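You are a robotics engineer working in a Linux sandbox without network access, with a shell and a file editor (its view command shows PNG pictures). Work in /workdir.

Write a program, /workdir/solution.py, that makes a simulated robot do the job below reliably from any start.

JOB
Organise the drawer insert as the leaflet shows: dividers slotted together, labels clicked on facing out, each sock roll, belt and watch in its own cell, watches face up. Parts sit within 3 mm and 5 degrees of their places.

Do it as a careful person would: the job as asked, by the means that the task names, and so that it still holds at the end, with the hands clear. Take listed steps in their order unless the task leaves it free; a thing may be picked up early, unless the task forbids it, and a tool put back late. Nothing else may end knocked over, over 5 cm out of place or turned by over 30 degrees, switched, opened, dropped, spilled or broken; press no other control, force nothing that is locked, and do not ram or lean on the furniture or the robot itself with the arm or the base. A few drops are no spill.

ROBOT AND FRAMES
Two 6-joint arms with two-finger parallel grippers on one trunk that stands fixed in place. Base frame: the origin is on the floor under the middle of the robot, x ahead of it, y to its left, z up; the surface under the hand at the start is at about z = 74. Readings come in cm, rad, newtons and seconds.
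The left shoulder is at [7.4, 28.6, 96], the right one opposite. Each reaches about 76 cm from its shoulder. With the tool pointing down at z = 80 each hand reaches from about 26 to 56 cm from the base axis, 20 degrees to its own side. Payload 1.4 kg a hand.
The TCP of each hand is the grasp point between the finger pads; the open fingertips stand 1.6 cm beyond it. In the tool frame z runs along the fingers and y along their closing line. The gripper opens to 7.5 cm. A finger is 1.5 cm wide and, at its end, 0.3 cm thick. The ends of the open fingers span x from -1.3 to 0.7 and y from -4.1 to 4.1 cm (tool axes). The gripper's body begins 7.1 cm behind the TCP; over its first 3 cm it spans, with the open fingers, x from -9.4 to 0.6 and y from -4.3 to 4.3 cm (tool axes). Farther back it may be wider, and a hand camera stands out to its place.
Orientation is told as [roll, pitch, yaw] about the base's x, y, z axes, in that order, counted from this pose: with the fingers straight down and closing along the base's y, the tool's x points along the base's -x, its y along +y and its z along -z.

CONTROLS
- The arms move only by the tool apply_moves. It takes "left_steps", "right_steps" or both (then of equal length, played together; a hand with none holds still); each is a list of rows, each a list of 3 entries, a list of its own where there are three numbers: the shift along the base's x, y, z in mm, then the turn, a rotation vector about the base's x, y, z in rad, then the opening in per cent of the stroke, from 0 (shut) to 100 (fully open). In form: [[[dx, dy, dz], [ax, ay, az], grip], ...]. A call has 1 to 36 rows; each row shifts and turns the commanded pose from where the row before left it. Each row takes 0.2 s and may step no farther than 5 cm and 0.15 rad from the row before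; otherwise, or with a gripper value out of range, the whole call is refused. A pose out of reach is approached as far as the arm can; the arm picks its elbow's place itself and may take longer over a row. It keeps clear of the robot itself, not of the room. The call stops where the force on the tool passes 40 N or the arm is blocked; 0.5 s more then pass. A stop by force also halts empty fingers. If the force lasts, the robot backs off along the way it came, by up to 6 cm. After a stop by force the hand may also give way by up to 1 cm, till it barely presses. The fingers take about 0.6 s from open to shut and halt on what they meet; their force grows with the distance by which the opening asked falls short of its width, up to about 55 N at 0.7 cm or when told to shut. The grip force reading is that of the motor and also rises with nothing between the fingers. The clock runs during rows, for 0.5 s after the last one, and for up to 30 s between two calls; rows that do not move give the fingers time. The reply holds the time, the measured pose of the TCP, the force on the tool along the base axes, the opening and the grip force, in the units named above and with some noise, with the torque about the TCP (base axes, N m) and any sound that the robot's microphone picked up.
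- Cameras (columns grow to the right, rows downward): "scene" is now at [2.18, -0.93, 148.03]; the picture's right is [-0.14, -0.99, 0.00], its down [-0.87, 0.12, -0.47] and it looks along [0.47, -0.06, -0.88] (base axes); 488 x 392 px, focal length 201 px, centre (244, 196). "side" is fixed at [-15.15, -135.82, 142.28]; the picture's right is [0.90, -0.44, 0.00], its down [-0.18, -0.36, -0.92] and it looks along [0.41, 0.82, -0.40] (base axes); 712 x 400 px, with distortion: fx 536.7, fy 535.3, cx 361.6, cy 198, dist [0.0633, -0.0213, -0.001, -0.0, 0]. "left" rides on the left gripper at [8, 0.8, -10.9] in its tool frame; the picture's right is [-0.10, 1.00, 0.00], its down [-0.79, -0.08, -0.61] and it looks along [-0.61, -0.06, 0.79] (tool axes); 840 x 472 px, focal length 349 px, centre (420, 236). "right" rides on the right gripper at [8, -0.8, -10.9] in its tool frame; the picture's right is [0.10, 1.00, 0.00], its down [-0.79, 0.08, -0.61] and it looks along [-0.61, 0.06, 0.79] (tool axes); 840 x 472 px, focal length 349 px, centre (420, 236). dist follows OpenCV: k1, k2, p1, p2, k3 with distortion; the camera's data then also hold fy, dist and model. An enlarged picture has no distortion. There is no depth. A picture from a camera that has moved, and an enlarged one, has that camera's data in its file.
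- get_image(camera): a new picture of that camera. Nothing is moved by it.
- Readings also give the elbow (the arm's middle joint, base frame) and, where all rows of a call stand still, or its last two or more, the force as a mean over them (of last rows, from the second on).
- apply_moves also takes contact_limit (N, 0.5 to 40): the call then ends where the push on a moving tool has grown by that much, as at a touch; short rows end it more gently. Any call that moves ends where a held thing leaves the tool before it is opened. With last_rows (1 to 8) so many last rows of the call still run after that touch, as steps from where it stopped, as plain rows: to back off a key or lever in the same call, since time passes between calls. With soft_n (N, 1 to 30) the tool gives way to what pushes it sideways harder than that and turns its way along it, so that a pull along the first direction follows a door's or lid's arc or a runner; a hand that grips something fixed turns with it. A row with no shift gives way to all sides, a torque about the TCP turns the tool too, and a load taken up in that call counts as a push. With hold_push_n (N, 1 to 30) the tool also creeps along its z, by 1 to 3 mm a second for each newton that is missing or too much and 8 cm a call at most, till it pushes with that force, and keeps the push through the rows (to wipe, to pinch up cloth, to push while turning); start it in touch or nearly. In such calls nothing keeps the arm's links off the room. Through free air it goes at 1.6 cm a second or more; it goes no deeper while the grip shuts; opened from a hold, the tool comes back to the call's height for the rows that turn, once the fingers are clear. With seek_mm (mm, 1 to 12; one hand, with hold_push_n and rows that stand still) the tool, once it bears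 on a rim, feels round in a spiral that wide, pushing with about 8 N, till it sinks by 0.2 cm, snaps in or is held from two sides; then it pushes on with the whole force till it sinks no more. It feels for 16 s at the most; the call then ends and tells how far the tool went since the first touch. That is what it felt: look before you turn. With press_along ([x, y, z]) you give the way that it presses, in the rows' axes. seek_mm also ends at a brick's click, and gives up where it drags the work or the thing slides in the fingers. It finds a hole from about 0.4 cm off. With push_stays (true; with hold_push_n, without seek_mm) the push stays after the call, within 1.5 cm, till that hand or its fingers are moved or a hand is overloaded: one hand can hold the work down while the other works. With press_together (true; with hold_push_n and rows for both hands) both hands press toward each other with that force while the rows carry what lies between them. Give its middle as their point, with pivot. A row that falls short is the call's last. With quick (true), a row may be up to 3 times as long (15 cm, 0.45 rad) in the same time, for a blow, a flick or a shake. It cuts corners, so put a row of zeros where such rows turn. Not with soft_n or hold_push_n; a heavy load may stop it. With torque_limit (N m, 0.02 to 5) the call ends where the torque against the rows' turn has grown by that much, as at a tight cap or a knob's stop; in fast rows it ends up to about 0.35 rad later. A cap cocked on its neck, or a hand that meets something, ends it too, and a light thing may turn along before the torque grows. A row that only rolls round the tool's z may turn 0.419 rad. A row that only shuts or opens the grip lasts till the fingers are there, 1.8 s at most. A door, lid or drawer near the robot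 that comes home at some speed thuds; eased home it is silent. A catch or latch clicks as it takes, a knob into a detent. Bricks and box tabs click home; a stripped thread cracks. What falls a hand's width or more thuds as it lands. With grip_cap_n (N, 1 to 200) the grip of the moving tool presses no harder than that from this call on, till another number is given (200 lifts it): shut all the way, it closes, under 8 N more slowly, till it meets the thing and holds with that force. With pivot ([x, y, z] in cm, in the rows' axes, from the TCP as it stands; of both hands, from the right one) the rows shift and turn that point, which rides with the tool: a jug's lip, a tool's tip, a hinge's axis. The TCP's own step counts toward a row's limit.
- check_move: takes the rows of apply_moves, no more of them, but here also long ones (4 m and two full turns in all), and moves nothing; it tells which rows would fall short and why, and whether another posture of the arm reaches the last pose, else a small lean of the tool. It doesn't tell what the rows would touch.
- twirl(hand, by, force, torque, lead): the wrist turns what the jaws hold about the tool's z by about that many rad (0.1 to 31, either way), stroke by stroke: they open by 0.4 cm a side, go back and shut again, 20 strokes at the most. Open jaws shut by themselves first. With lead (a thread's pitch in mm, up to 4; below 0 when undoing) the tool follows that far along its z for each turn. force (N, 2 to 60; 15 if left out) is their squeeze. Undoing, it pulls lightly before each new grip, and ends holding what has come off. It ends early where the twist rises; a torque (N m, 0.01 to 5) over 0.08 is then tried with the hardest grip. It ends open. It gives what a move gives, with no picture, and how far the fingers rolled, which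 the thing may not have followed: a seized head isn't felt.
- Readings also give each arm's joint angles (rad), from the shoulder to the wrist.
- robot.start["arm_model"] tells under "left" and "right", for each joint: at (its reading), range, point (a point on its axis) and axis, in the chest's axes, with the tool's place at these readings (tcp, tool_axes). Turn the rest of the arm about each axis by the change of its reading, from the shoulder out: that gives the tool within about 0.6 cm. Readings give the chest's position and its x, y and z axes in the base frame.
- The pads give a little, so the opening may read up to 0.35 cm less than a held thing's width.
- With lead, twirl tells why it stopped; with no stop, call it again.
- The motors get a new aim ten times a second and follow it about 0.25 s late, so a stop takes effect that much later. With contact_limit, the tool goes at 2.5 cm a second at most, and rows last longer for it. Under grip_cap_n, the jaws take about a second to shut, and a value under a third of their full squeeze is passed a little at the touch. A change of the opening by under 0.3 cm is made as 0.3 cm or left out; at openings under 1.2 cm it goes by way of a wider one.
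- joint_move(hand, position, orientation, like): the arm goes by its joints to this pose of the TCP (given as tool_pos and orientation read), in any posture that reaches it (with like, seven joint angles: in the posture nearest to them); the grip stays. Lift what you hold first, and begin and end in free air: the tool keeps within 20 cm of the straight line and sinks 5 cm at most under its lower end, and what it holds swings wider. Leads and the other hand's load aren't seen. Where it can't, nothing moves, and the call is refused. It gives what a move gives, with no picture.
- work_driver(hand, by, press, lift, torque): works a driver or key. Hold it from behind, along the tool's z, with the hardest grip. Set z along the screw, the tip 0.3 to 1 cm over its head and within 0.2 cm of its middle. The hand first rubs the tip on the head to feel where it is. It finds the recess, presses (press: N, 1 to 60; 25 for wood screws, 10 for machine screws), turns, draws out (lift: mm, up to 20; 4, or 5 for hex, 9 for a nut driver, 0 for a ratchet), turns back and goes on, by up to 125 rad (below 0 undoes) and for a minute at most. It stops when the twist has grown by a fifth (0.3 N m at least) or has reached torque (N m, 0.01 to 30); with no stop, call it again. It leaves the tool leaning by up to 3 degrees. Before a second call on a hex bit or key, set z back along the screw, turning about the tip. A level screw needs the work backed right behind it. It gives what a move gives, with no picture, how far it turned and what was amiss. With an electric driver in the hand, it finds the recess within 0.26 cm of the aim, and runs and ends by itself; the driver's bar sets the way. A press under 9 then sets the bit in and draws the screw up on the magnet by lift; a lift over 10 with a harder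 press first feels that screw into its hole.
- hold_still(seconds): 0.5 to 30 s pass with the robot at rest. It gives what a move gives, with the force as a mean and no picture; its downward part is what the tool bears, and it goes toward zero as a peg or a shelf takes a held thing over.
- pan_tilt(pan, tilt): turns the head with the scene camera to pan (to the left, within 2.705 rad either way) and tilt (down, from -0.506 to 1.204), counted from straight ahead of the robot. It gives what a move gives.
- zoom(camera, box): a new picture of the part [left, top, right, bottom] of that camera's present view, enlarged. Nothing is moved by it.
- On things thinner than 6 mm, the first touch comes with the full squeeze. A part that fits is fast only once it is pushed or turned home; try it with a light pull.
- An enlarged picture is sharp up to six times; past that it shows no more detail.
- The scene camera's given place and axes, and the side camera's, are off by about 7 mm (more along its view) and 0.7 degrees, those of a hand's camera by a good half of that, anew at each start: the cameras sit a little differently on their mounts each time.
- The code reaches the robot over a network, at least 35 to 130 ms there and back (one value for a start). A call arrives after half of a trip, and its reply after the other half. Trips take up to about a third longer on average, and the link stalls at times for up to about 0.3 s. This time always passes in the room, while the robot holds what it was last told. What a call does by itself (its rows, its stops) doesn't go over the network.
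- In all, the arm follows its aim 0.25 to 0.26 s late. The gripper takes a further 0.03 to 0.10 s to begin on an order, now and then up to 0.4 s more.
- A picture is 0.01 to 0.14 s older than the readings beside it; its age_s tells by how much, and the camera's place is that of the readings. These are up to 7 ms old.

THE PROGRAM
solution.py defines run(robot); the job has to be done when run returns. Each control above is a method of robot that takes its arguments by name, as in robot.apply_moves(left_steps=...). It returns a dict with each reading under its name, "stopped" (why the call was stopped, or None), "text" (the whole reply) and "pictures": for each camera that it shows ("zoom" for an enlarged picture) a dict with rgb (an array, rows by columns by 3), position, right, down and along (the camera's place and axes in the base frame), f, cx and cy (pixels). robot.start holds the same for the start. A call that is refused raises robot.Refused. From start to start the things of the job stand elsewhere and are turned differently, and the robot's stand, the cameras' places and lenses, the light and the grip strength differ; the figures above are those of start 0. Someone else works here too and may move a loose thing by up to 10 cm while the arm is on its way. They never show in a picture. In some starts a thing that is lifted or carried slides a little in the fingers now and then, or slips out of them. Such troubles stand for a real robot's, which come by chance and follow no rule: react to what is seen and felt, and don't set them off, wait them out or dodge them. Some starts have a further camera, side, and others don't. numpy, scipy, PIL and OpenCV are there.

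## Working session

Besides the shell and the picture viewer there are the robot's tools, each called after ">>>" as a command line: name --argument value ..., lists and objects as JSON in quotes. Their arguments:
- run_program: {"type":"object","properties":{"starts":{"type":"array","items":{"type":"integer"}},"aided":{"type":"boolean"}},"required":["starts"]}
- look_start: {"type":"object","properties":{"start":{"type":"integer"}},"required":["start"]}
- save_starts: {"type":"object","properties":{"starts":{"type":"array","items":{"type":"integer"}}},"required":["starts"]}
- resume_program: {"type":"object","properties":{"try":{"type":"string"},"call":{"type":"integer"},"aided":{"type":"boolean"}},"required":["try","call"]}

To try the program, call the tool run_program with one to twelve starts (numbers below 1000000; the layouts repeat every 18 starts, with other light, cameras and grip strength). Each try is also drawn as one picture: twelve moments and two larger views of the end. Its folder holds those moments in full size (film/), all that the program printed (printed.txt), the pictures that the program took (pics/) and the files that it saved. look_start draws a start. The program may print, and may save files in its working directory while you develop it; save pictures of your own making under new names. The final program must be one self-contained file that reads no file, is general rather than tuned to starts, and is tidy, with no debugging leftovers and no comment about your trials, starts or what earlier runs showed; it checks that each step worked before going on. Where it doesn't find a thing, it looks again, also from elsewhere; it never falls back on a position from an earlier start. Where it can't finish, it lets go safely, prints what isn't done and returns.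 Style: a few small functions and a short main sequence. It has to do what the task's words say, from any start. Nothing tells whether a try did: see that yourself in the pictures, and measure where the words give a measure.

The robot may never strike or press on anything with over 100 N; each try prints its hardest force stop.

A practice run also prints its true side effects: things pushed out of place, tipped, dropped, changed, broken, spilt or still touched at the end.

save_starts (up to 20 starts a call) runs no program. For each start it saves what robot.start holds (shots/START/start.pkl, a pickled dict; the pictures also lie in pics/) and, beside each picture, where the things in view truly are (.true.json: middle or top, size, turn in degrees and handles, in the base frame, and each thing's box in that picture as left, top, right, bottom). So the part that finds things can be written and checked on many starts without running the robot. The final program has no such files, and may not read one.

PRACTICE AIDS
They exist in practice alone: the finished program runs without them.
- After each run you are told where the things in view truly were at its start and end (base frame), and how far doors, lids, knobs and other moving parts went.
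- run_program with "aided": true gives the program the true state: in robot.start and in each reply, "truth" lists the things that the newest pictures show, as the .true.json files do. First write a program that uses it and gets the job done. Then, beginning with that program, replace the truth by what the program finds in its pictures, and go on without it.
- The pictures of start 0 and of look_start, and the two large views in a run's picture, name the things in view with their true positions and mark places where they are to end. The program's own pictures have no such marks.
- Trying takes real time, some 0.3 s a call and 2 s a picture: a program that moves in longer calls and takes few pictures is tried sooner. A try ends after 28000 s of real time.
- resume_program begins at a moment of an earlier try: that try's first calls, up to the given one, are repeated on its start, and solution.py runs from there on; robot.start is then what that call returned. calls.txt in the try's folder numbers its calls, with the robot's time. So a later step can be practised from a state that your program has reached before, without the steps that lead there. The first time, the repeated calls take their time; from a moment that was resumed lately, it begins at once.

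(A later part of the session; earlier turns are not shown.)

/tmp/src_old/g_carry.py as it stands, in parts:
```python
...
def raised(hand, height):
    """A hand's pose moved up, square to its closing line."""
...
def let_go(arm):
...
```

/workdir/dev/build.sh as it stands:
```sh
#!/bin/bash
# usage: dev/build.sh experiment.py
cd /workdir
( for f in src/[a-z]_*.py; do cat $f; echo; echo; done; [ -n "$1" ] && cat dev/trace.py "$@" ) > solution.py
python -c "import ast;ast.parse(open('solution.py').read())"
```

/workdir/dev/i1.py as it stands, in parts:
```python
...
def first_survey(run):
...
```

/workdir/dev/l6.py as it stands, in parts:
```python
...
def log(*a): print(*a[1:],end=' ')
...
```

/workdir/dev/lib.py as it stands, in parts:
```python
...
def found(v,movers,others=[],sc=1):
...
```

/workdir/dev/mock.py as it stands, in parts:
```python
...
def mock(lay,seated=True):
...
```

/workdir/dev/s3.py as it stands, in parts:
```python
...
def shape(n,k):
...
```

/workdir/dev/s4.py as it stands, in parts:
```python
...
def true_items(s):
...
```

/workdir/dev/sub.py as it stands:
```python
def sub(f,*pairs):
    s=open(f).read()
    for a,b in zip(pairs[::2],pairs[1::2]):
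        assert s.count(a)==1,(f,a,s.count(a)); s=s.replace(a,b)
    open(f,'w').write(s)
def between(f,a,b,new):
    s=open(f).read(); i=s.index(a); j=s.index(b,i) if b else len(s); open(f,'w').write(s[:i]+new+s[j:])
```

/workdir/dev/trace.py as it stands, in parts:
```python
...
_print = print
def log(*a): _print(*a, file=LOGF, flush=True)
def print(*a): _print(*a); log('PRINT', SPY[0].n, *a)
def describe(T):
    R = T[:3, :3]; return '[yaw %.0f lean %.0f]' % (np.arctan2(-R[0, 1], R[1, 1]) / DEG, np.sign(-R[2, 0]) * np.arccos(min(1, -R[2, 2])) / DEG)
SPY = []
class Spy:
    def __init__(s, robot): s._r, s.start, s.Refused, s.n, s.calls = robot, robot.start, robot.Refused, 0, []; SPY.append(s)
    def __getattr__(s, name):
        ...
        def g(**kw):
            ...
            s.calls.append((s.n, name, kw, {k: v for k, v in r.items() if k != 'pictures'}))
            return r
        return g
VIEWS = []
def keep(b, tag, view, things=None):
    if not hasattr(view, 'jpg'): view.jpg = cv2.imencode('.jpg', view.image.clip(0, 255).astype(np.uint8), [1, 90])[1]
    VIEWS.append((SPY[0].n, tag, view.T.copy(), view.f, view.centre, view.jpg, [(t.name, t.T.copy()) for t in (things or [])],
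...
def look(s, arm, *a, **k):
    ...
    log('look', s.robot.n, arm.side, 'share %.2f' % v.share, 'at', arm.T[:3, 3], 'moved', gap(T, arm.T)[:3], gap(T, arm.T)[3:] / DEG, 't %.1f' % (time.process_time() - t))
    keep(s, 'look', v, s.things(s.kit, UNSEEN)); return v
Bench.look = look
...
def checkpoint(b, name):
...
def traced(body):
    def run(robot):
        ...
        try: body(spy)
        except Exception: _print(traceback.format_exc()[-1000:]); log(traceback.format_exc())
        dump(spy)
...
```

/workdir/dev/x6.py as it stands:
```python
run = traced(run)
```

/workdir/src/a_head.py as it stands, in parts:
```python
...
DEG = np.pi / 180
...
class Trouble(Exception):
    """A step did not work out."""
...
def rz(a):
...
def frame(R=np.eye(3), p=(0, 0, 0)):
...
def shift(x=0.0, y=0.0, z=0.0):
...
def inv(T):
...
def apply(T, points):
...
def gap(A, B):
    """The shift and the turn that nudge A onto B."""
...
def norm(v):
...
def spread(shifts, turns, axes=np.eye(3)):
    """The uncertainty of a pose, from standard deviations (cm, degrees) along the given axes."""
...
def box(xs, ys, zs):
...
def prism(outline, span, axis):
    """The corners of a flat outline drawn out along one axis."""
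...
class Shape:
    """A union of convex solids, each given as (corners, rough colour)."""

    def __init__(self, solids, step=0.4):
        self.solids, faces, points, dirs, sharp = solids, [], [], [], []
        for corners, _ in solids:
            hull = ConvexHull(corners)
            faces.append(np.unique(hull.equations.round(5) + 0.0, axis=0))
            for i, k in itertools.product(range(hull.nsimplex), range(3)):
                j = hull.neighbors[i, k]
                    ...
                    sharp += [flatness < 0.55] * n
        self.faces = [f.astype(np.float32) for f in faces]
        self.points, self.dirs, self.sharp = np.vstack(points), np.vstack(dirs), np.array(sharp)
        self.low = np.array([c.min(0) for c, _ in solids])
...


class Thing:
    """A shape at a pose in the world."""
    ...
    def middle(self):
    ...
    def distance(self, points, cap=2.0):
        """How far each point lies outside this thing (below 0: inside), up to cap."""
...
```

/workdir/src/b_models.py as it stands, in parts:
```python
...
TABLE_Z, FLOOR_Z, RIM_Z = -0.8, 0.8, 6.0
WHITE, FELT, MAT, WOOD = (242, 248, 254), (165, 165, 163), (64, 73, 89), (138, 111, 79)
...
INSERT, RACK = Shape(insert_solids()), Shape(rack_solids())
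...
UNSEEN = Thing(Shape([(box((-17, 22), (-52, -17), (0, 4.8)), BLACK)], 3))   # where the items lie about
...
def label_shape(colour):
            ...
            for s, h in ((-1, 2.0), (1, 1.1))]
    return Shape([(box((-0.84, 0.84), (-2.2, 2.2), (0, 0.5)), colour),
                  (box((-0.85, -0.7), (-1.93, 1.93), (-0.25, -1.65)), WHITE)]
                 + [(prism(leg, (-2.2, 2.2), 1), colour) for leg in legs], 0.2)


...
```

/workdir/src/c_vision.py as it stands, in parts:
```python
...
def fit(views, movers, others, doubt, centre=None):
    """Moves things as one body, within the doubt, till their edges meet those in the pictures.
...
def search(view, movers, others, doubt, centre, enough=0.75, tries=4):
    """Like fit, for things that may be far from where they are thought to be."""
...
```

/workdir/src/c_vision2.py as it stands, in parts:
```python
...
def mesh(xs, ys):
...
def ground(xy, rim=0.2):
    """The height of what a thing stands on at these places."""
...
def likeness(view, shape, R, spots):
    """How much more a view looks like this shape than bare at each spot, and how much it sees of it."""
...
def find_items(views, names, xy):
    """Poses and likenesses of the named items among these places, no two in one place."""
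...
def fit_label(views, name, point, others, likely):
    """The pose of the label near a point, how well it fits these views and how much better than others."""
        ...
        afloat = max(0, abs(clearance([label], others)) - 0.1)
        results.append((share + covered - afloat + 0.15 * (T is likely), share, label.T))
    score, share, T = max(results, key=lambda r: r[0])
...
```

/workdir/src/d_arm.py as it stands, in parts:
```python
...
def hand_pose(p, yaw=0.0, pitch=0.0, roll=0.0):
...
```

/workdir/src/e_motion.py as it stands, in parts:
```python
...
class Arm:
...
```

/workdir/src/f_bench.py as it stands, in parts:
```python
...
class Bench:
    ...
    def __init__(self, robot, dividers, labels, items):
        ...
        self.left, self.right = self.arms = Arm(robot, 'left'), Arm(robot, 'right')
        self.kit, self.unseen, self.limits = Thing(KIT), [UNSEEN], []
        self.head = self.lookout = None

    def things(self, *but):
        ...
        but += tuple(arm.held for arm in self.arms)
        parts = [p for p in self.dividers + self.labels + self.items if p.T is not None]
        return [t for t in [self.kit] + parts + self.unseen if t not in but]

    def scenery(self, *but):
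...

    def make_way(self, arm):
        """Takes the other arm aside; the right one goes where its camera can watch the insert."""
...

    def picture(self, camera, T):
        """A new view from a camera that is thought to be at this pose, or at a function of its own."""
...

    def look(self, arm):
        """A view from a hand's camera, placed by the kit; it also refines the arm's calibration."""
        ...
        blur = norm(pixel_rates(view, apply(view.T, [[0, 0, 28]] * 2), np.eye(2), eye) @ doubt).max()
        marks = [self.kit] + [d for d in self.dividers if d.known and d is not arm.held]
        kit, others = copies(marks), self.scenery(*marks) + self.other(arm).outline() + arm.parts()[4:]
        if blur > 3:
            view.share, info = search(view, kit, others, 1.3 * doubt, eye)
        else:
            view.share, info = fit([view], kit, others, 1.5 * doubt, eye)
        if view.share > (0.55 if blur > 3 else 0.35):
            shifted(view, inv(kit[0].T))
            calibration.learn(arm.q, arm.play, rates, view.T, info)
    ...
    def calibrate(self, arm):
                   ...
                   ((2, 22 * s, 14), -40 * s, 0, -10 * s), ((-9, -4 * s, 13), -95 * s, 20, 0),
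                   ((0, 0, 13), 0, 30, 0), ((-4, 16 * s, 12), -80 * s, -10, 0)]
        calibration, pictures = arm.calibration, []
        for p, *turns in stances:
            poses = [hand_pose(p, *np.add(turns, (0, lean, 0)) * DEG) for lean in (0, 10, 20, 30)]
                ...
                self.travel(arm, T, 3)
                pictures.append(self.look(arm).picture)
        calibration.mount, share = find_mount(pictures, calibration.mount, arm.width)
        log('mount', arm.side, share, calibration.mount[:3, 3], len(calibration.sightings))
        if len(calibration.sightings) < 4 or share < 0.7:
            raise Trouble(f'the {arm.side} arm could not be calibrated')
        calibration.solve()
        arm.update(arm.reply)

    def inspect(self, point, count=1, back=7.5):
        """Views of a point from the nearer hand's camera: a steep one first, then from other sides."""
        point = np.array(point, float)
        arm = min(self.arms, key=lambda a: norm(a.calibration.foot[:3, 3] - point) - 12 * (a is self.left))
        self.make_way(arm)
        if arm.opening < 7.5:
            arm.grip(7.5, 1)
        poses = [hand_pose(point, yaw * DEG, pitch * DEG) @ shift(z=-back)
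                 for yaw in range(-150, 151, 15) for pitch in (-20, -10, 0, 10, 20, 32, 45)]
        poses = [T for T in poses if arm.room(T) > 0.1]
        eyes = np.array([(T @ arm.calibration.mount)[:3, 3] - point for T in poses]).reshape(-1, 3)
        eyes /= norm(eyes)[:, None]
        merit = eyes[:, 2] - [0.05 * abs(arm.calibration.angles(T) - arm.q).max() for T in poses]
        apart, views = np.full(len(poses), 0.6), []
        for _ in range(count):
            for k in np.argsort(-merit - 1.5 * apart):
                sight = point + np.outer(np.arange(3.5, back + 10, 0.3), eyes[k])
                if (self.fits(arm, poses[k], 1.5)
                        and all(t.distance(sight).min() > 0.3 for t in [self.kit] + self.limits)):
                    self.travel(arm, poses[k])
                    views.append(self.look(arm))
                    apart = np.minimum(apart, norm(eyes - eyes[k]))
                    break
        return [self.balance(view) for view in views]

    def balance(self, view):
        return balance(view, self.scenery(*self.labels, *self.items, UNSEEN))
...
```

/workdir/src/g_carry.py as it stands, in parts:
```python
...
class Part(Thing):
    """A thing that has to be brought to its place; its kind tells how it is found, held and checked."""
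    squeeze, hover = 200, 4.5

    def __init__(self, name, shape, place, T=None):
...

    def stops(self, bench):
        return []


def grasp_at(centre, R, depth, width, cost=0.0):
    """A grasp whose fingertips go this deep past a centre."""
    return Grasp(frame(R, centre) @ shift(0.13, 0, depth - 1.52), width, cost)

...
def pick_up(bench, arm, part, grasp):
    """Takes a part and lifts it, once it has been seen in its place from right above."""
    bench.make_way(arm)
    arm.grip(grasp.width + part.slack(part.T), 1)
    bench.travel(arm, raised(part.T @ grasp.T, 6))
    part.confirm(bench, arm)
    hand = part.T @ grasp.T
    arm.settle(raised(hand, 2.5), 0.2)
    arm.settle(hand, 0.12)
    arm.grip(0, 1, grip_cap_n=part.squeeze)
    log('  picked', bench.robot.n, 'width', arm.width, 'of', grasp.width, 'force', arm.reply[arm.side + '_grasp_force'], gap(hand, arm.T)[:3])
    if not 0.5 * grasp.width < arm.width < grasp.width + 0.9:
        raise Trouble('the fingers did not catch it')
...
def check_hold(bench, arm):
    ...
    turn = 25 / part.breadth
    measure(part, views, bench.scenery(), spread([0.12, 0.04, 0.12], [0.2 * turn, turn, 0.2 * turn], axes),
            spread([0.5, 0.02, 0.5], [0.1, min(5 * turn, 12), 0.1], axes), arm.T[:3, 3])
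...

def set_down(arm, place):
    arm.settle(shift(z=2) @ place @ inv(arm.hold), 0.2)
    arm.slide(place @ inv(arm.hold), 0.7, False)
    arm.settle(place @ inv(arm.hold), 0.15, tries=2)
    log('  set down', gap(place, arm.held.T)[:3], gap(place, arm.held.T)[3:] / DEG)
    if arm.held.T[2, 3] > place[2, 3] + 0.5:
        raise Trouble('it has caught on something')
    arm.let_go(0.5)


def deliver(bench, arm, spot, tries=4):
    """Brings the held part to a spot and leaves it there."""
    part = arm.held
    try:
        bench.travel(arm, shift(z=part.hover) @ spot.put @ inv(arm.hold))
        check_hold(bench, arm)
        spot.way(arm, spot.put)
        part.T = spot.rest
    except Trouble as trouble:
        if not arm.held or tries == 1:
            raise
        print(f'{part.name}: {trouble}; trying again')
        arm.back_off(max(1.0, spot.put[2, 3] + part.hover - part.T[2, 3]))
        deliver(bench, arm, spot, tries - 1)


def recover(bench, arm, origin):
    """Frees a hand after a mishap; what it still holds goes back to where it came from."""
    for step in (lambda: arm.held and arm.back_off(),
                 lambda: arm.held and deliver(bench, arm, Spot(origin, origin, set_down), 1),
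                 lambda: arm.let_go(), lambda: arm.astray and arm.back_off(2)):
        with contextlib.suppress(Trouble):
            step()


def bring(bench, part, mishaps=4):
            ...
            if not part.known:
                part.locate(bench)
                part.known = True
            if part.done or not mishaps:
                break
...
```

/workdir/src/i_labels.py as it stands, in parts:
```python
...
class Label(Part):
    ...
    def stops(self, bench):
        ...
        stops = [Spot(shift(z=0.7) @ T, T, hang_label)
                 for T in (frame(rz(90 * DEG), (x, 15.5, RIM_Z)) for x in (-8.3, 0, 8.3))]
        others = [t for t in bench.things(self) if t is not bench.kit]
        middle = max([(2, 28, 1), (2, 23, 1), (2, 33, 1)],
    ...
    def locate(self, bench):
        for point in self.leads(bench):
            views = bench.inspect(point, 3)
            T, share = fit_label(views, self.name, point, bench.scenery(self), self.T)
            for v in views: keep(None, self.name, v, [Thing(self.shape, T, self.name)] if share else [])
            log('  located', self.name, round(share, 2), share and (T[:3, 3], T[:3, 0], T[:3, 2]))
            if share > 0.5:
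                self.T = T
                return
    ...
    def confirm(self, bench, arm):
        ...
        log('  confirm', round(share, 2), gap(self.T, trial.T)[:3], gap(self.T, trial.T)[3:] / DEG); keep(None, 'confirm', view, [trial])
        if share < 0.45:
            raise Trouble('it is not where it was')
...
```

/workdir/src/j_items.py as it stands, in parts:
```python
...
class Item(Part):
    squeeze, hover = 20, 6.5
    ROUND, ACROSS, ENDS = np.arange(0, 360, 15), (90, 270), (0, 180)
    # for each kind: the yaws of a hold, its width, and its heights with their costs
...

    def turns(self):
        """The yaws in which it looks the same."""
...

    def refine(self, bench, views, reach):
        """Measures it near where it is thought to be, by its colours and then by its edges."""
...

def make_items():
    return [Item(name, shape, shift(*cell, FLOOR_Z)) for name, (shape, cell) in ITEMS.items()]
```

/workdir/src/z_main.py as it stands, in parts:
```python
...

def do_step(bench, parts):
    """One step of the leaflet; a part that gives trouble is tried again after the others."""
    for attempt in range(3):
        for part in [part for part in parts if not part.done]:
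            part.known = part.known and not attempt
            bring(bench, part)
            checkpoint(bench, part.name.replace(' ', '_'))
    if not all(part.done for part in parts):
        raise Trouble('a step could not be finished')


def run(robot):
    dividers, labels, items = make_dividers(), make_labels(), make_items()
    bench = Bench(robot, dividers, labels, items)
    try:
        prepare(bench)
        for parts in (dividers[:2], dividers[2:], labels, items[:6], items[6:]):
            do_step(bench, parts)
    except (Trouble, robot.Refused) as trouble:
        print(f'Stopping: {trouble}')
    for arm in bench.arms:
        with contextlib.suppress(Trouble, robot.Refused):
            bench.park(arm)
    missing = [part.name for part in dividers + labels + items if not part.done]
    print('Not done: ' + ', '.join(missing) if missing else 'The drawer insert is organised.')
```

View /workdir/dev/t.png

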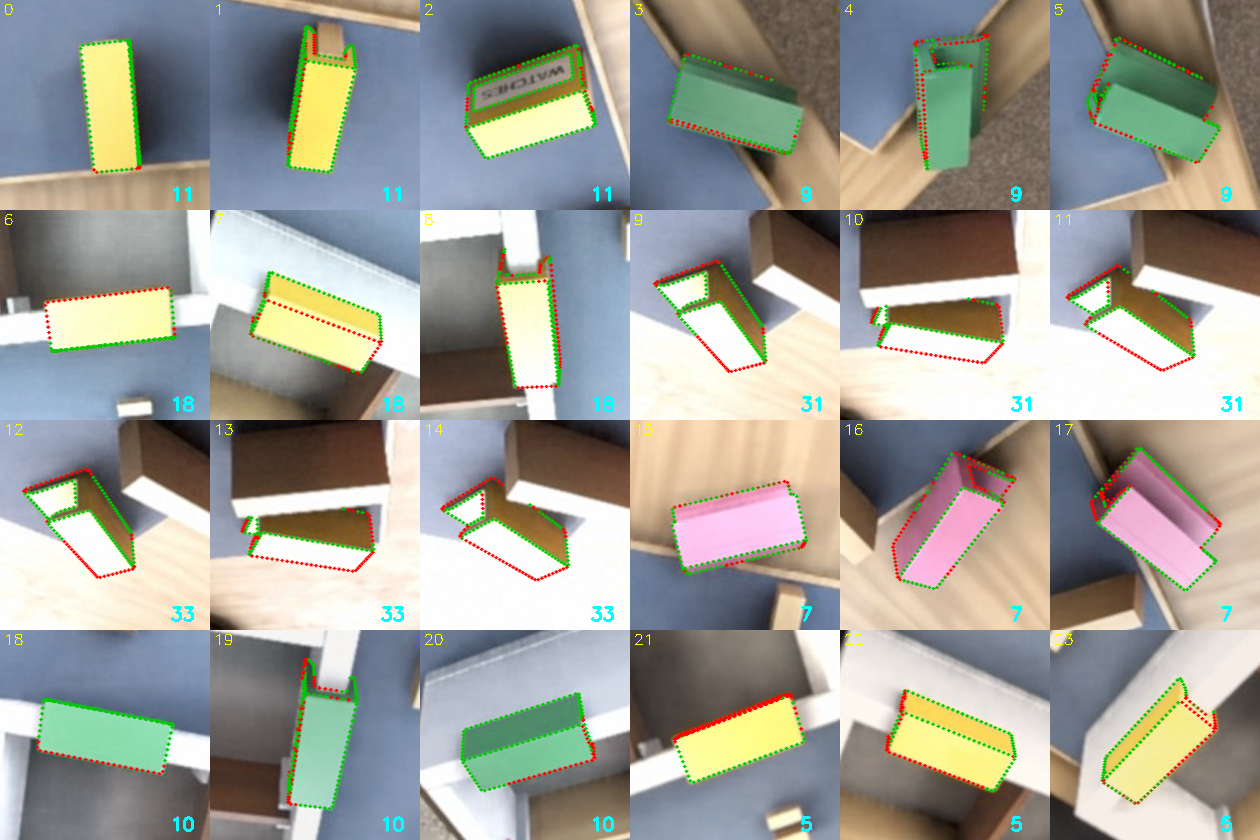

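```bash
cd /workdir && python - <<'E'
exec(open('dev/sub.py').read())
sub('src/a_head.py','''    """A union of convex solids, each given as (corners, rough colour)."""

    def __init__(self, solids, step=0.4):
        self.solids, faces, points, dirs, sharp = solids, [], [], [], []
        for corners, _ in solids:
            hull = ConvexHull(corners)
            faces.append(np.unique(hull.equations.round(5) + 0.0, axis=0))
''','''    """A union of convex solids, each given as (corners, rough colour); stickers have no edges to fit."""

    def __init__(self, solids, step=0.4, stickers=()):
        self.solids, points, dirs, sharp = solids + list(stickers), [], [], []
        for corners, _ in solids:
            hull = ConvexHull(corners)
''','''        self.faces = [f.astype(np.float32) for f in faces]
''','''        self.faces = [np.float32(np.unique(ConvexHull(c).equations.round(5) + 0.0, axis=0))
                      for c, _ in self.solids]
''')
sub('src/b_models.py','''    return Shape([(box((-0.84, 0.84), (-2.2, 2.2), (0, 0.5)), colour),
                  (box((-0.85, -0.7), (-1.93, 1.93), (-0.25, -1.65)), WHITE)]
                 + [(prism(leg, (-2.2, 2.2), 1), colour) for leg in legs], 0.2)
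''','''    solids = [box((-0.84, 0.84), (-2.2, 2.2), (0, 0.5))] + [prism(leg, (-2.2, 2.2), 1) for leg in legs]
    text = box((-0.85, -0.7), (-1.93, 1.93), (-0.25, -1.65))
    return Shape([(solid, colour) for solid in solids], 0.2, [(text, WHITE)])
''')

f='src/f_bench.py'
sub(f,'''        self.kit, self.unseen, self.limits = Thing(KIT), [UNSEEN], []
        self.head = self.lookout = None
''','''        self.parts = dividers + labels + items
        self.insert, self.rack = self.kit = [Thing(INSERT), Thing(RACK)]
        self.unseen, self.limits = [UNSEEN], []
        self.head = self.lookout = None
''','''        parts = [p for p in self.dividers + self.labels + self.items if p.T is not None]
        return [t for t in [self.kit] + parts + self.unseen if t not in but]
''','''        return [t for t in self.kit + self.parts + self.unseen if t.T is not None and t not in but]
''')
between(f,'    def make_way','    def picture','''    def make_way(self, arm, watch=False):
        """Takes the other arm aside; the right one can go where its camera watches the insert."""
        if arm is self.right or not watch:
            self.park(self.other(arm))
        elif not self.lookout:
            poses = (hand_pose((x, -37, 25), yaw * DEG, pitch * DEG)
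                     for pitch in (42, 28) for yaw in (80, 68, 56) for x in (-4, 2, -8))
            pose = next((T for T in poses if self.right.room(T) > 0.1), None)
            if pose is None:
                return self.park(self.right)
            self.right.grip(0, 1)
            self.travel(self.right, pose)
            self.lookout = self.look(self.right)

''')
sub(f,'''    def look(self, arm):''','''    def on_insert(self, T):
        return (abs(apply(inv(self.insert.T), T[:3, 3])[:2]) < (13, 16)).all()

    def follow_insert(self):
        """Measures the insert again; if it has been shifted, its places and contents go along."""
        riders = [t for t in self.things(self.rack, UNSEEN) if self.on_insert(t.T)]
        view, others = self.enlarged(self.head, self.insert.middle(), 56), self.scenery(*riders)
        centre, near, far = self.insert.T[:3, 3], copies(riders), copies(riders)
        share = fit([view], near, others, spread([0.15, 0.15, 0], [0, 0, 0.5]), centre)[0]
        if share < 0.5:
            better = search(view, far, others, spread([4, 4, 0], [0, 0, 10]), centre, 0.6)[0]
            share, near = (better, far) if better > share + 0.15 else (share, near)
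        X = near[0].T @ inv(self.insert.T)
        log('  insert', round(share, 2), gap(np.eye(4), X)[[0, 1, 5]] * [1, 1, 57]); keep(None, 'insert', view, riders[1:])
        if share > 0.5 and norm(apply(X, INSERT.corners) - INSERT.corners).max() > 0.2:
            for thing in riders:
                thing.T = X @ thing.T
            for part in self.parts:
                part.place = X @ part.place
            return X
        return np.eye(4)

    def look(self, arm):''',
'''        marks = [self.kit] + [d for d in self.dividers if d.known and d is not arm.held]
        kit, others = copies(marks), self.scenery(*marks) + self.other(arm).outline() + arm.parts()[4:]
        if blur > 3:
            view.share, info = search(view, kit, others, 1.3 * doubt, eye)
        else:
            view.share, info = fit([view], kit, others, 1.5 * doubt, eye)
        if view.share > (0.55 if blur > 3 else 0.35):
''','''        marks = self.kit + [d for d in self.dividers if d.known and d is not arm.held]
        kit, others = copies(marks), self.scenery(*marks) + self.other(arm).outline() + arm.parts()[4:]
        view.share, info = fit([view], kit, others, 1.5 * doubt, eye) if blur < 4 else (0.0, None)
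        if view.share < 0.5:
            far = copies(marks)
            share, far_info = search(view, far, others, doubt * max(1.3, 5 / blur), eye, 0.7)
            if share > max(0.55, view.share + 0.15):
                view.share, info, kit = share, far_info, far
        if view.share > 0.35:
''',
'''                   ((0, 0, 13), 0, 30, 0), ((-4, 16 * s, 12), -80 * s, -10, 0)]
        calibration, pictures = arm.calibration, []
''','''                   ((0, 0, 13), 0, 30, 0), ((-4, 16 * s, 12), -80 * s, -10, 0),
                   ((6, -6 * s, 13), -35 * s, 20, 0)]
        calibration, pictures = arm.calibration, []
''','''                pictures.append(self.look(arm).picture)
''','''                pictures.append(self.look(arm).picture)
                calibration.renew()
''',"        calibration.solve()\n","        calibration.renew()\n")
between(f,'    def inspect','    def balance','''    def inspect(self, point, count=1, back=7.5):
        """Views of a point from the nearer hand's camera: a steep one first, then from other sides."""
        point = np.array(point, float)
        arm = min(self.arms, key=lambda a: norm(a.calibration.foot[:3, 3] - point) - 8 * (a is self.left))
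        self.make_way(arm, self.lookout and point[1] > -5)
        if arm.opening < 7.5:
            arm.grip(7.5, 1)
        turns = itertools.product(range(-150, 151, 15), (-20, -10, 0, 10, 20, 32, 45), (0, -22, 22, -42, 42))
        poses = [hand_pose(point, *np.multiply(angles, DEG)) @ shift(z=-back) for angles in turns]
        poses = [T for T in poses if arm.room(T) > 0.12]
        eyes = np.array([(T @ arm.calibration.mount)[:3, 3] - point for T in poses]).reshape(-1, 3)
        eyes /= norm(eyes)[:, None]
        merit = eyes[:, 2] - [0.05 * abs(arm.calibration.angles(T, rounds=0) - arm.q).max() for T in poses]
        apart, views = np.full(len(poses), 0.6), []
        for _ in range(count):
            for k in np.argsort(-merit - 1.5 * apart):
                sight = point + np.outer(np.arange(3.5, back + 10, 0.3), eyes[k])
                if (self.fits(arm, poses[k], 1.5)
                        and all(t.distance(sight).min() > 0.3 for t in self.kit + self.limits)):
                    self.travel(arm, poses[k])
                    views.append(self.look(arm))
                    apart = np.minimum(apart, norm(eyes - eyes[k]))
                    break
        return [self.balance(view) for view in views]

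''')

f='src/g_carry.py'
sub(f,'''    squeeze, hover = 200, 4.5
''','''    squeeze, hover, watched, loose = 200, 4.5, True, 0.12
''','''    def stops(self, bench):
        return []
''','''    def stops(self, bench):
        return []

    def vantage(self, arm, hand):
        """Where the hand takes a last look before it goes to this pose."""
        return raised(hand, 6)
''','''    bench.make_way(arm)
    arm.grip(grasp.width + part.slack(part.T), 1)
    bench.travel(arm, raised(part.T @ grasp.T, 6))
''','''    bench.make_way(arm, part.watched)
    arm.grip(grasp.width + part.slack(part.T), 1)
    bench.travel(arm, part.vantage(arm, part.T @ grasp.T))
''','''    arm.settle(hand, 0.12)
''','''    arm.settle(hand, 0.12)
    if norm(gap(hand, arm.T)[:3]) > 0.5:
        raise Trouble('the fingers do not get down beside it')
''',"spread([0.12, 0.04, 0.12], [0.2 * turn, turn, 0.2 * turn], axes),","spread([part.loose, 0.04, part.loose], [0.2 * turn, turn, 0.2 * turn], axes),")
between(f,'def set_down','def recover','''def set_down(arm, place):
    """Lowers a part stage by stage, watching that it does not catch on anything, and lets go."""
    hand = place @ inv(arm.hold)
    arm.settle(shift(z=arm.held.hover - 1.5) @ hand, 0.25)
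    for height, within in ((2.5, 0.25), (0.5, 0.1), (0, 0.13)):
        arm.slide(shift(z=height) @ hand, 0.7, False)
        if arm.T[2, 3] > hand[2, 3] + height + 0.6:
            raise Trouble('it has caught on something')
        arm.settle(shift(z=height) @ hand, within, tries=4)
    log('  set down', gap(place, arm.held.T)[:3], gap(place, arm.held.T)[3:] / DEG)
    arm.let_go(0.5)


def deliver(bench, arm, spot, tries=4):
    """Brings the held part to a spot and leaves it there."""
    part = arm.held
    try:
        bench.travel(arm, shift(z=part.hover) @ spot.put @ inv(arm.hold))
        X = bench.follow_insert() if bench.on_insert(spot.put) else np.eye(4)
        if not np.allclose(X, np.eye(4)):
            spot = Spot(X @ spot.put, X @ spot.rest, spot.way)
            bench.travel(arm, shift(z=part.hover) @ spot.put @ inv(arm.hold))
        check_hold(bench, arm)
        spot.way(arm, spot.put)
        part.T = spot.rest
    except Trouble as trouble:
        if not arm.held or tries == 1:
            raise
        print(f'{part.name}: {trouble}; trying again')
        arm.back_off(max(1.0, spot.put[2, 3] + part.hover - part.T[2, 3]))
        deliver(bench, arm, spot, tries - 1)


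''')
sub(f,'''                part.locate(bench)
                part.known = True
''','''                part.locate(bench)
                part.known = True
''')

f='src/i_labels.py'
sub(f,"for T in (frame(rz(90 * DEG), (x, 15.5, RIM_Z)) for x in (-8.3, 0, 8.3))]","for T in (bench.insert.T @ frame(rz(90 * DEG), (x, 15.5, RIM_Z)) for x in (-8.3, 0, 8.3))]",
"others = [t for t in bench.things(self) if t is not bench.kit]","others = bench.things(self, *bench.kit)",
'''            views = bench.inspect(point, 3)
            T, share = fit_label(views, self.name, point, bench.scenery(self), self.T)
''','''            for count in (3, 6):
                views = bench.inspect(point, count)
                T, share, lead = fit_label(views, self.name, point, bench.scenery(self), self.T)
                if T is None or share > 0.5 and lead > 0.08:
                    break
''',"round(share, 2), share and (","round(share, 2), round(lead, 2), share and (","if share > 0.5:\n                self.T","if share > 0.45:\n                self.T","if share < 0.45:","if share < 0.36:")

f='src/j_items.py'
sub(f,"    squeeze, hover = 20, 6.5\n","    squeeze, hover, watched, loose = 20, 6.7, False, 0.2\n    retouches = 2\n",
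"[t for t in bench.things(self) if t is not bench.kit]","bench.things(self, *bench.kit)",
'''    def turns(self):''','''    def vantage(self, arm, hand):
        pose = raised(hand, 3.5) @ shift(z=-4)
        return pose if arm.room(pose) > 0.06 else raised(hand, 6)

    def turns(self):''')
between(f,'    def refine','def make_items','''    def measure(self, bench, views, reach):
        """Fits its edges near where it is thought to be; tells whether they and its colours are there."""
        rocking = len(set(ground(apply(self.T, 0.6 * self.shape.corners)))) > 1
        near = spread([0.2, 0.2, 0.3], [7, 7, 5]) if rocking else spread([0.2, 0.2, 0.03], [0.5, 0.5, 5])
        trial = Thing(self.shape, self.T, self.name)
        share = measure(trial, views, bench.scenery(self), near, spread([reach, reach, 0], [0, 0, 15]),
                        self.middle())
        score, seen = sum(likeness(view, self.shape, trial.T[:3, :3], trial.T[None, :3, 3]) for view in views)[:, 0]
        log('   item', self.name, 'share %.2f score %.1f seen %.1f' % (share, score / (seen + 0.01), seen), 'at', trial.T[:3, 3], round(np.arctan2(trial.T[1, 0], trial.T[0, 0]) / DEG, 1))
        if share < 0.25 or score < -0.7 * seen:
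            return False
        self.T = trial.T
        return True

    def locate(self, bench):
        survey_items(bench)
        if not self.known:
            raise Trouble('it was not found')

    def confirm(self, bench, arm):
        if not self.measure(bench, [bench.balance(bench.look(arm))], 0.7):
            raise Trouble('it is not where it was')

    def misfit(self):
        """How far (cm, degrees) it is from its place."""
        x = min((gap(self.T, self.place @ frame(rz(yaw))) for yaw in self.turns()), key=lambda x: abs(x[5]))
        return norm(x[:3]), norm(x[3:5] if 'belt' in self.name else x[3:]) / DEG

    def judge(self):
        """It is done when it sits well in its place, or at least in its cell after some retouches."""
        off, turned = self.misfit()
        self.done = off < 0.27 and turned < 4.5 or self.retouches < 0 and off < 1.4
        log('  judged', self.name, round(off, 2), round(turned, 1), self.done)

    def review(self, bench, arm):
        views = [bench.look(arm)] + bench.watch(self.middle(), 40)
        if not self.measure(bench, [bench.balance(view) for view in views], 0.5):
            raise Trouble('it is not where it was put')
        self.retouches -= self.misfit()[0] < 1.4
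        self.judge()


def survey_items(bench):
    """Checks the known items from the head, and looks for the others from there and from the hands."""
    views = bench.from_above((2, -35, 2), (0, 0, 2))
    bench.follow_insert()
    for item in bench.items:
        item.known = item.known and item.measure(bench, views, 0.3)
    lost = [item for item in bench.items if not item.known]
    if lost:
        points = [item.middle() for item in lost if item.T is not None][:2]
        for point in points + [(-8, -26, 3), (-8, -44, 3), (5, -44, 3), (15, -44, 3), (15, -24, 3), (5, -26, 3)]:
            views += bench.inspect(point, 1, 14)
        for v in views: keep(None, 'items', v)
        xy = mesh(np.arange(-17, 23, 1.25), np.arange(-55, 13, 1.25))
        xy = xy[(xy[:, 1] < -18) | (xy[:, 0] > 15) & (xy[:, 1] < -10)]
        xy = np.vstack([xy] + [item.place[:2, 3] for item in bench.items if not bench.unseen])
        for item in bench.items:
            if item.known:
                xy = xy[norm(xy - item.T[:2, 3]) > 4]
        found, bench.unseen = find_items(views, [item.name for item in lost], xy), []
        for item in lost:
            item.T, score = found.get(item.name, (None, -9))
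            log('  found', item.name, round(score, 1))
        for item in lost:
            item.known = item.T is not None and item.measure(bench, views, 0.3)
    for item in bench.items:
        item.done = False
        if item.known:
            item.judge()


''')

between('src/z_main.py','def do_step',None,'''def do_step(bench, parts):
    """One step of the leaflet; a part that gives trouble is tried again after the others."""
    for attempt in range(2):
        for part in parts:
            if not part.done:
                part.known = part.known and not attempt
                bring(bench, part)
                checkpoint(bench, part.name.replace(' ', '_'))
    return all(part.done for part in parts)


def organise(bench):
    prepare(bench)
    if not (do_step(bench, bench.dividers[:2]) and do_step(bench, bench.dividers[2:])):
        raise Trouble('without all dividers there are no cells to fill')
    do_step(bench, bench.labels)
    for _ in range(2):
        do_step(bench, bench.items[:6])
        do_step(bench, bench.items[6:])
        survey_items(bench)
        if all(item.done for item in bench.items):
            break


def run(robot):
    bench = Bench(robot, make_dividers(), make_labels(), make_items())
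    try:
        organise(bench)
    except (Trouble, robot.Refused) as trouble:
        print(f'Stopping: {trouble}')
    for arm in bench.arms:
        with contextlib.suppress(Trouble, robot.Refused):
            bench.park(arm)
    missing = [part.name for part in bench.parts if not part.done]
    print('Not done: ' + ', '.join(missing) if missing else 'The drawer insert is organised.')
''')
sub('dev/trace.py',"def print(*a): _print(*a); log('PRINT', SPY[0].n, *a)","def print(*a):\n    log('PRINT', SPY[0].n, *a)\n    if a[0].startswith(('Not done', 'The drawer', 'Stopping')): _print(*a)\nLIMIT = 2700\nclass TimeUp(BaseException): pass",
"s.things(s.kit, UNSEEN)","s.things(*s.kit, UNSEEN)",
"            return r\n","            if r.get('time', 0) > LIMIT: raise TimeUp\n            return r\n",
"        except Exception: _print","        except TimeUp: _print('dev time limit'); log('TIME UP')\n        except Exception: _print",
"[1, 90])[1]","[1, 85])[1]")
E
dev/build.sh dev/x6.py && python dev/l6.py 11 18 5 && cat dev/m10.py dev/s4.py | head -40
```

```text
11 yel 1.81 0.87 0.17 [-0.01  0.    1.  ] diff 0.03 0 t4
18 yel 1.48 0.79 0.23 [ 0.1 -0.   1. ] diff 0.25 7 t3
5 yel 1.41 0.53 0.26 [-0.04 -0.    1.  ] diff 0.07 1 t4
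__name__='x'; exec(open('/workdir/dev/s4.py').read()); exec(open('/workdir/dev/mock.py').read())
for lay in map(int,sys.argv[1:]):
    b=mock(lay,True); print('LAYOUT',lay)
    for l in b.labels: l.T=l.place
    b.unseen=[]
    for it,t in zip(b.items,true_items(lay)): it.T=t.T
    for grp in (b.items[:6],b.items[6:10]):
      for it in grp+grp:
        if not it.done: print(' ',it.name,it.T[:2,3].round(),chain_plan(b,it),flush=True)
exec(open('dev/lib.py').read()); exec(open('dev/scn.py').read())
XS=pickle.load(open('dev/sceneX.pkl','rb'))
names=['white sock','grey sock','black sock','pink sock','teal sock','red sock','black belt','brown belt','cream belt','gold watch']
def true_items(s):
    W,t=truth(s); out=[]
    for n,(k,p,yaw,tilt) in zip(names,t[6:]):
        h={'s':2.38,'b':1.5,'w':2.2}[n.split()[1][0]]; out.append(Thing(ITEMS[n][0],frame(rz((yaw+90)*DEG),p-[0,0,h]),n))
    return out
def feats(c): L=np.log(c+12); return np.stack([L.mean(-1),L[...,0]-L[...,1],L[...,2]-L[...,1]],-1)
def stats(v,things,R):
    uv=np.stack(np.meshgrid(np.arange(0,v.size[0],3.),np.arange(0,v.size[1],3.)),-1).reshape(-1,2)
    d,c,i=cast(v,rack()+things,uv); obs=sample(v.image,uv); e=np.exp(c)-12
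    mat=norm(e-MAT)<1; wood=(norm(e-WOOD)<1)
    g=np.median((e/obs)[mat|wood],0); obs=obs*g
    for n,m in (('mat',mat),('wood',wood),('felt',norm(e-FELT)<1),('rim',norm(e-WHITE)<1)):
        if m.sum()>20: R.setdefault(n,[]).append(np.median(obs[m],0))
    for k,t in enumerate(things):
        for j,(_,paint) in enumerate(t.shape.solids):
            sh=e.sum(1)/np.sum(paint); same=(i==6+k)&(norm(e/sh[:,None]-paint)<1)
            for tag,m in (('top',same&(sh>0.9)&(sh<1.01)),('side',same&(sh<0.75)&(sh>0.4))):
                if m.sum()>8: R.setdefault((t.name,j,tag),[]).append(np.median(obs[m],0))
if __name__=='__main__':
    R={};H={}
    for s in range(18):
        P=survey(s); stats(View(P[3],XS[s]@camera_pose(P[3])),true_items(s),R)
    TT=pickle.load(open('dev/items3.pkl','rb'))
    for v in views('014'):
        if v.tag=='zoom': stats(v,[Thing(ITEMS[n][0],T,n) for n,T in TT.items()],H)
    for k in list(R)+[k for k in H if k not in R]:
        print(k,*[(np.median(D[k],0).round(),feats(np.array(D[k])).std(0)) if k in D else '-' for D in (R,H)])
```

```bash
cd /workdir && python - <<'E'
exec(open('dev/sub.py').read())
sub('src/c_vision2.py',"afloat + 0.15 * (T is likely)","afloat - 0.04 * afar + 0.15 * (T is likely)")
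E
cat > dev/i3.py <<'E'
__name__='x'; exec(open('/workdir/dev/i1.py').read()); exec(open('/workdir/dev/mock.py').read())
def log(*a):
    if a[0].strip() in('item','insert'): print(*a)
run,lay=sys.argv[1],int(sys.argv[2])
b=mock(lay)
for l in b.labels: l.T=l.place
V=[b.balance(v) for v in first_survey(run)]; it=iter(V[2:])
b.from_above=lambda *p:V[:2]; b.inspect=lambda *a:[next(it)]; b.enlarged=lambda *a:V[1]
t=time.time(); survey_items(b); print('t',time.time()-t,[i.known for i in b.items])
tr={t.name:t for t in true_items(lay)}
for i in b.items[:10]: print(gap(tr[i.name].T,i.T)[:3],end=' ')
print()
t=time.time(); survey_items(b); print('t',time.time()-t)
for i in b.items[::2]:
    T=i.T
    for d in (1,2,6): i.T=shift(d,0,0)@T; print(d,i.measure(b,V[:2],0.7),norm(gap(T,i.T)[:3]).round(2))
    i.T=T
E
python dev/i3.py 023_start29 11 | cut -c1-130
```

```text
  insert 0.69 [-0.01  0.04 -0.12]
   item white sock share 0.78 score 2.5 seen 4.1 at [  6.35 -22.03   0.06] 174.4
   item grey sock share 0.70 score 2.5 seen 3.7 at [-10.93 -30.8    0.06] -0.6
   item black sock share 0.77 score 1.8 seen 3.8 at [  6.51 -39.61   0.02] 6.4
   item pink sock share 0.85 score 2.9 seen 3.8 at [ -2.23 -22.07  -0.02] 174.5
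   item teal sock share 0.61 score 3.3 seen 4.2 at [ 13.93 -37.22   0.08] 161.1
   item red sock share 0.78 score 3.4 seen 4.1 at [ -2.23 -39.65   0.05] 6.4
   item black belt share 0.86 score 1.9 seen 4.3 at [ 16.33 -48.51  -0.7 ] -3.2
   item brown belt share 0.78 score 1.7 seen 3.5 at [-11.04 -21.96   0.01] 0.6
   item cream belt share 0.80 score 2.8 seen 3.5 at [ -2.27 -30.94  -0.01] -3.8
   item gold watch share 0.51 score 2.1 seen 5.5 at [ 14.43 -24.84   0.01] 108.1
   item blue watch share 0.68 score 1.6 seen 3.5 at [-13.1  -44.59  -0.17] 149.0
   item red watch share 0.78 score 2.6 seen 3.5 at [  6.32 -30.75   0.06] 1.1
t 46.375996828079224 [True, True, True, True, True, True, True, True, True, True, True, True]
[-0.05 -0.03  0.04] [ 0.07 -0.    0.04] [ 0.11 -0.01  0.  ] [ 0.07 -0.07 -0.04] [-0.07 -0.02  0.06] [ 0.07 -0.05  0.03] [-0.07 -0.
  insert 0.7 [-0.02  0.04 -0.13]
   item white sock share 0.89 score 2.3 seen 2.0 at [  6.35 -21.98   0.07] 174.2
   item grey sock share 0.71 score 1.5 seen 1.1 at [-10.95 -30.82   0.05] -1.7
   item black sock share 0.86 score 1.7 seen 1.0 at [  6.46 -39.6    0.03] 7.4
   item pink sock share 0.88 score 2.7 seen 2.0 at [ -2.31 -22.07  -0.01] 173.4
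   item teal sock share 0.62 score 3.6 seen 1.0 at [ 13.92 -37.24   0.08] 160.2
   item red sock share 0.86 score 3.4 seen 1.0 at [ -2.24 -39.64   0.06] 6.3
   item black belt share 0.95 score 2.7 seen 1.0 at [ 16.3  -48.52  -0.7 ] -8.9
   item brown belt share 0.75 score 1.8 seen 2.0 at [-11.09 -21.99   0.02] 2.5
   item cream belt share 0.92 score 3.4 seen 1.2 at [ -2.28 -30.92  -0.01] -7.1
   item gold watch share 0.60 score 2.4 seen 2.0 at [ 14.34 -24.79   0.02] 107.1
   item blue watch share 0.80 score 1.2 seen 1.0 at [-13.17 -44.58   0.09] 147.2
   item red watch share 0.84 score 2.5 seen 1.4 at [  6.34 -30.79   0.07] 0.1
t 3.8115668296813965
   item white sock share 0.80 score 2.4 seen 2.0 at [  6.29 -21.96   0.09] 174.4
1 True 0.06
   item white sock share 0.80 score 2.4 seen 2.0 at [  6.28 -21.95   0.11] 174.3
2 True 0.08
   item white sock share 0.81 score 2.4 seen 2.0 at [  6.23 -21.94   0.18] 174.7
6 True 0.16
   item black sock share 0.79 score 1.8 seen 1.0 at [  6.43 -39.55   0.05] 9.1
1 True 0.06
   item black sock share 0.77 score 1.8 seen 1.0 at [  6.42 -39.55   0.06] 9.1
2 True 0.08
   item black sock share 0.42 score -4.2 seen 1.0 at [ 10.66 -36.12  -0.  ] -27.2
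6 False 6.0
   item teal sock share 0.60 score 3.7 seen 1.0 at [ 13.91 -37.31   0.09] 161.5
1 True 0.07
   item teal sock share 0.58 score 3.8 seen 1.0 at [ 13.91 -37.3    0.1 ] 161.3
2 True 0.06
   item teal sock share 0.28 score -4.6 seen 1.0 at [ 22.2  -40.16   0.11] 171.3
6 False 6.0
   item black belt share 0.86 score 2.7 seen 1.0 at [ 16.29 -48.52  -0.69] -6.5
1 True 0.01
   item black belt share 0.87 score 2.7 seen 1.0 at [ 16.28 -48.54  -0.69] 0.2
2 True 0.02
   item black belt share 0.38 score -5.4 seen 1.0 at [ 22.36 -48.77  -0.69] -10.5
6 False 6.0
   item cream belt share 0.82 score 3.3 seen 1.2 at [ -2.28 -30.92  -0.  ] -27.4
1 True 0.0
   item cream belt share 0.82 score 3.3 seen 1.2 at [ -2.28 -30.92  -0.  ] -27.9
2 True 0.0
   item cream belt share 0.43 score -0.0 seen 1.5 at [  6.77 -30.68  -0.05] -31.9
6 True 9.06
   item blue watch share 0.71 score 1.3 seen 1.0 at [-13.27 -44.49   0.27] 146.9
1 True 0.23
   item blue watch share 0.71 score 1.3 seen 1.0 at [-13.27 -44.49   0.26] 146.7
2 True 0.22
   item blue watch share 0.11 score -7.5 seen 1.0 at [ -6.51 -44.99   0.24] 155.3
6 False 6.0
```

```bash
cd /workdir && python - <<'E'
exec(open('dev/sub.py').read())
sub('src/j_items.py','''        near = spread([0.2, 0.2, 0.3], [7, 7, 5]) if rocking else spread([0.2, 0.2, 0.03], [0.5, 0.5, 5])
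        trial = Thing(self.shape, self.T, self.name)
        share = measure(trial, views, bench.scenery(self), near, spread([reach, reach, 0], [0, 0, 15]),
                        self.middle())
''','''        yaw, (rise, tilt) = 0 if 'belt' in self.name else 5, (0.3, 7) if rocking else (0.03, 0.5)
        trial = Thing(self.shape, self.T, self.name)
        share = measure(trial, views, bench.scenery(self), spread([0.2, 0.2, rise], [tilt, tilt, yaw]),
                        spread([reach, reach, 0], [0, 0, 3 * yaw]), self.middle())
''',"if share < 0.25 or score < -0.7 * seen:","if share < 0.25 or score <= 0 or norm(trial.middle() - self.middle()) > 2.5:")
E
dev/build.sh dev/x6.py
```

```text
(no output)
```

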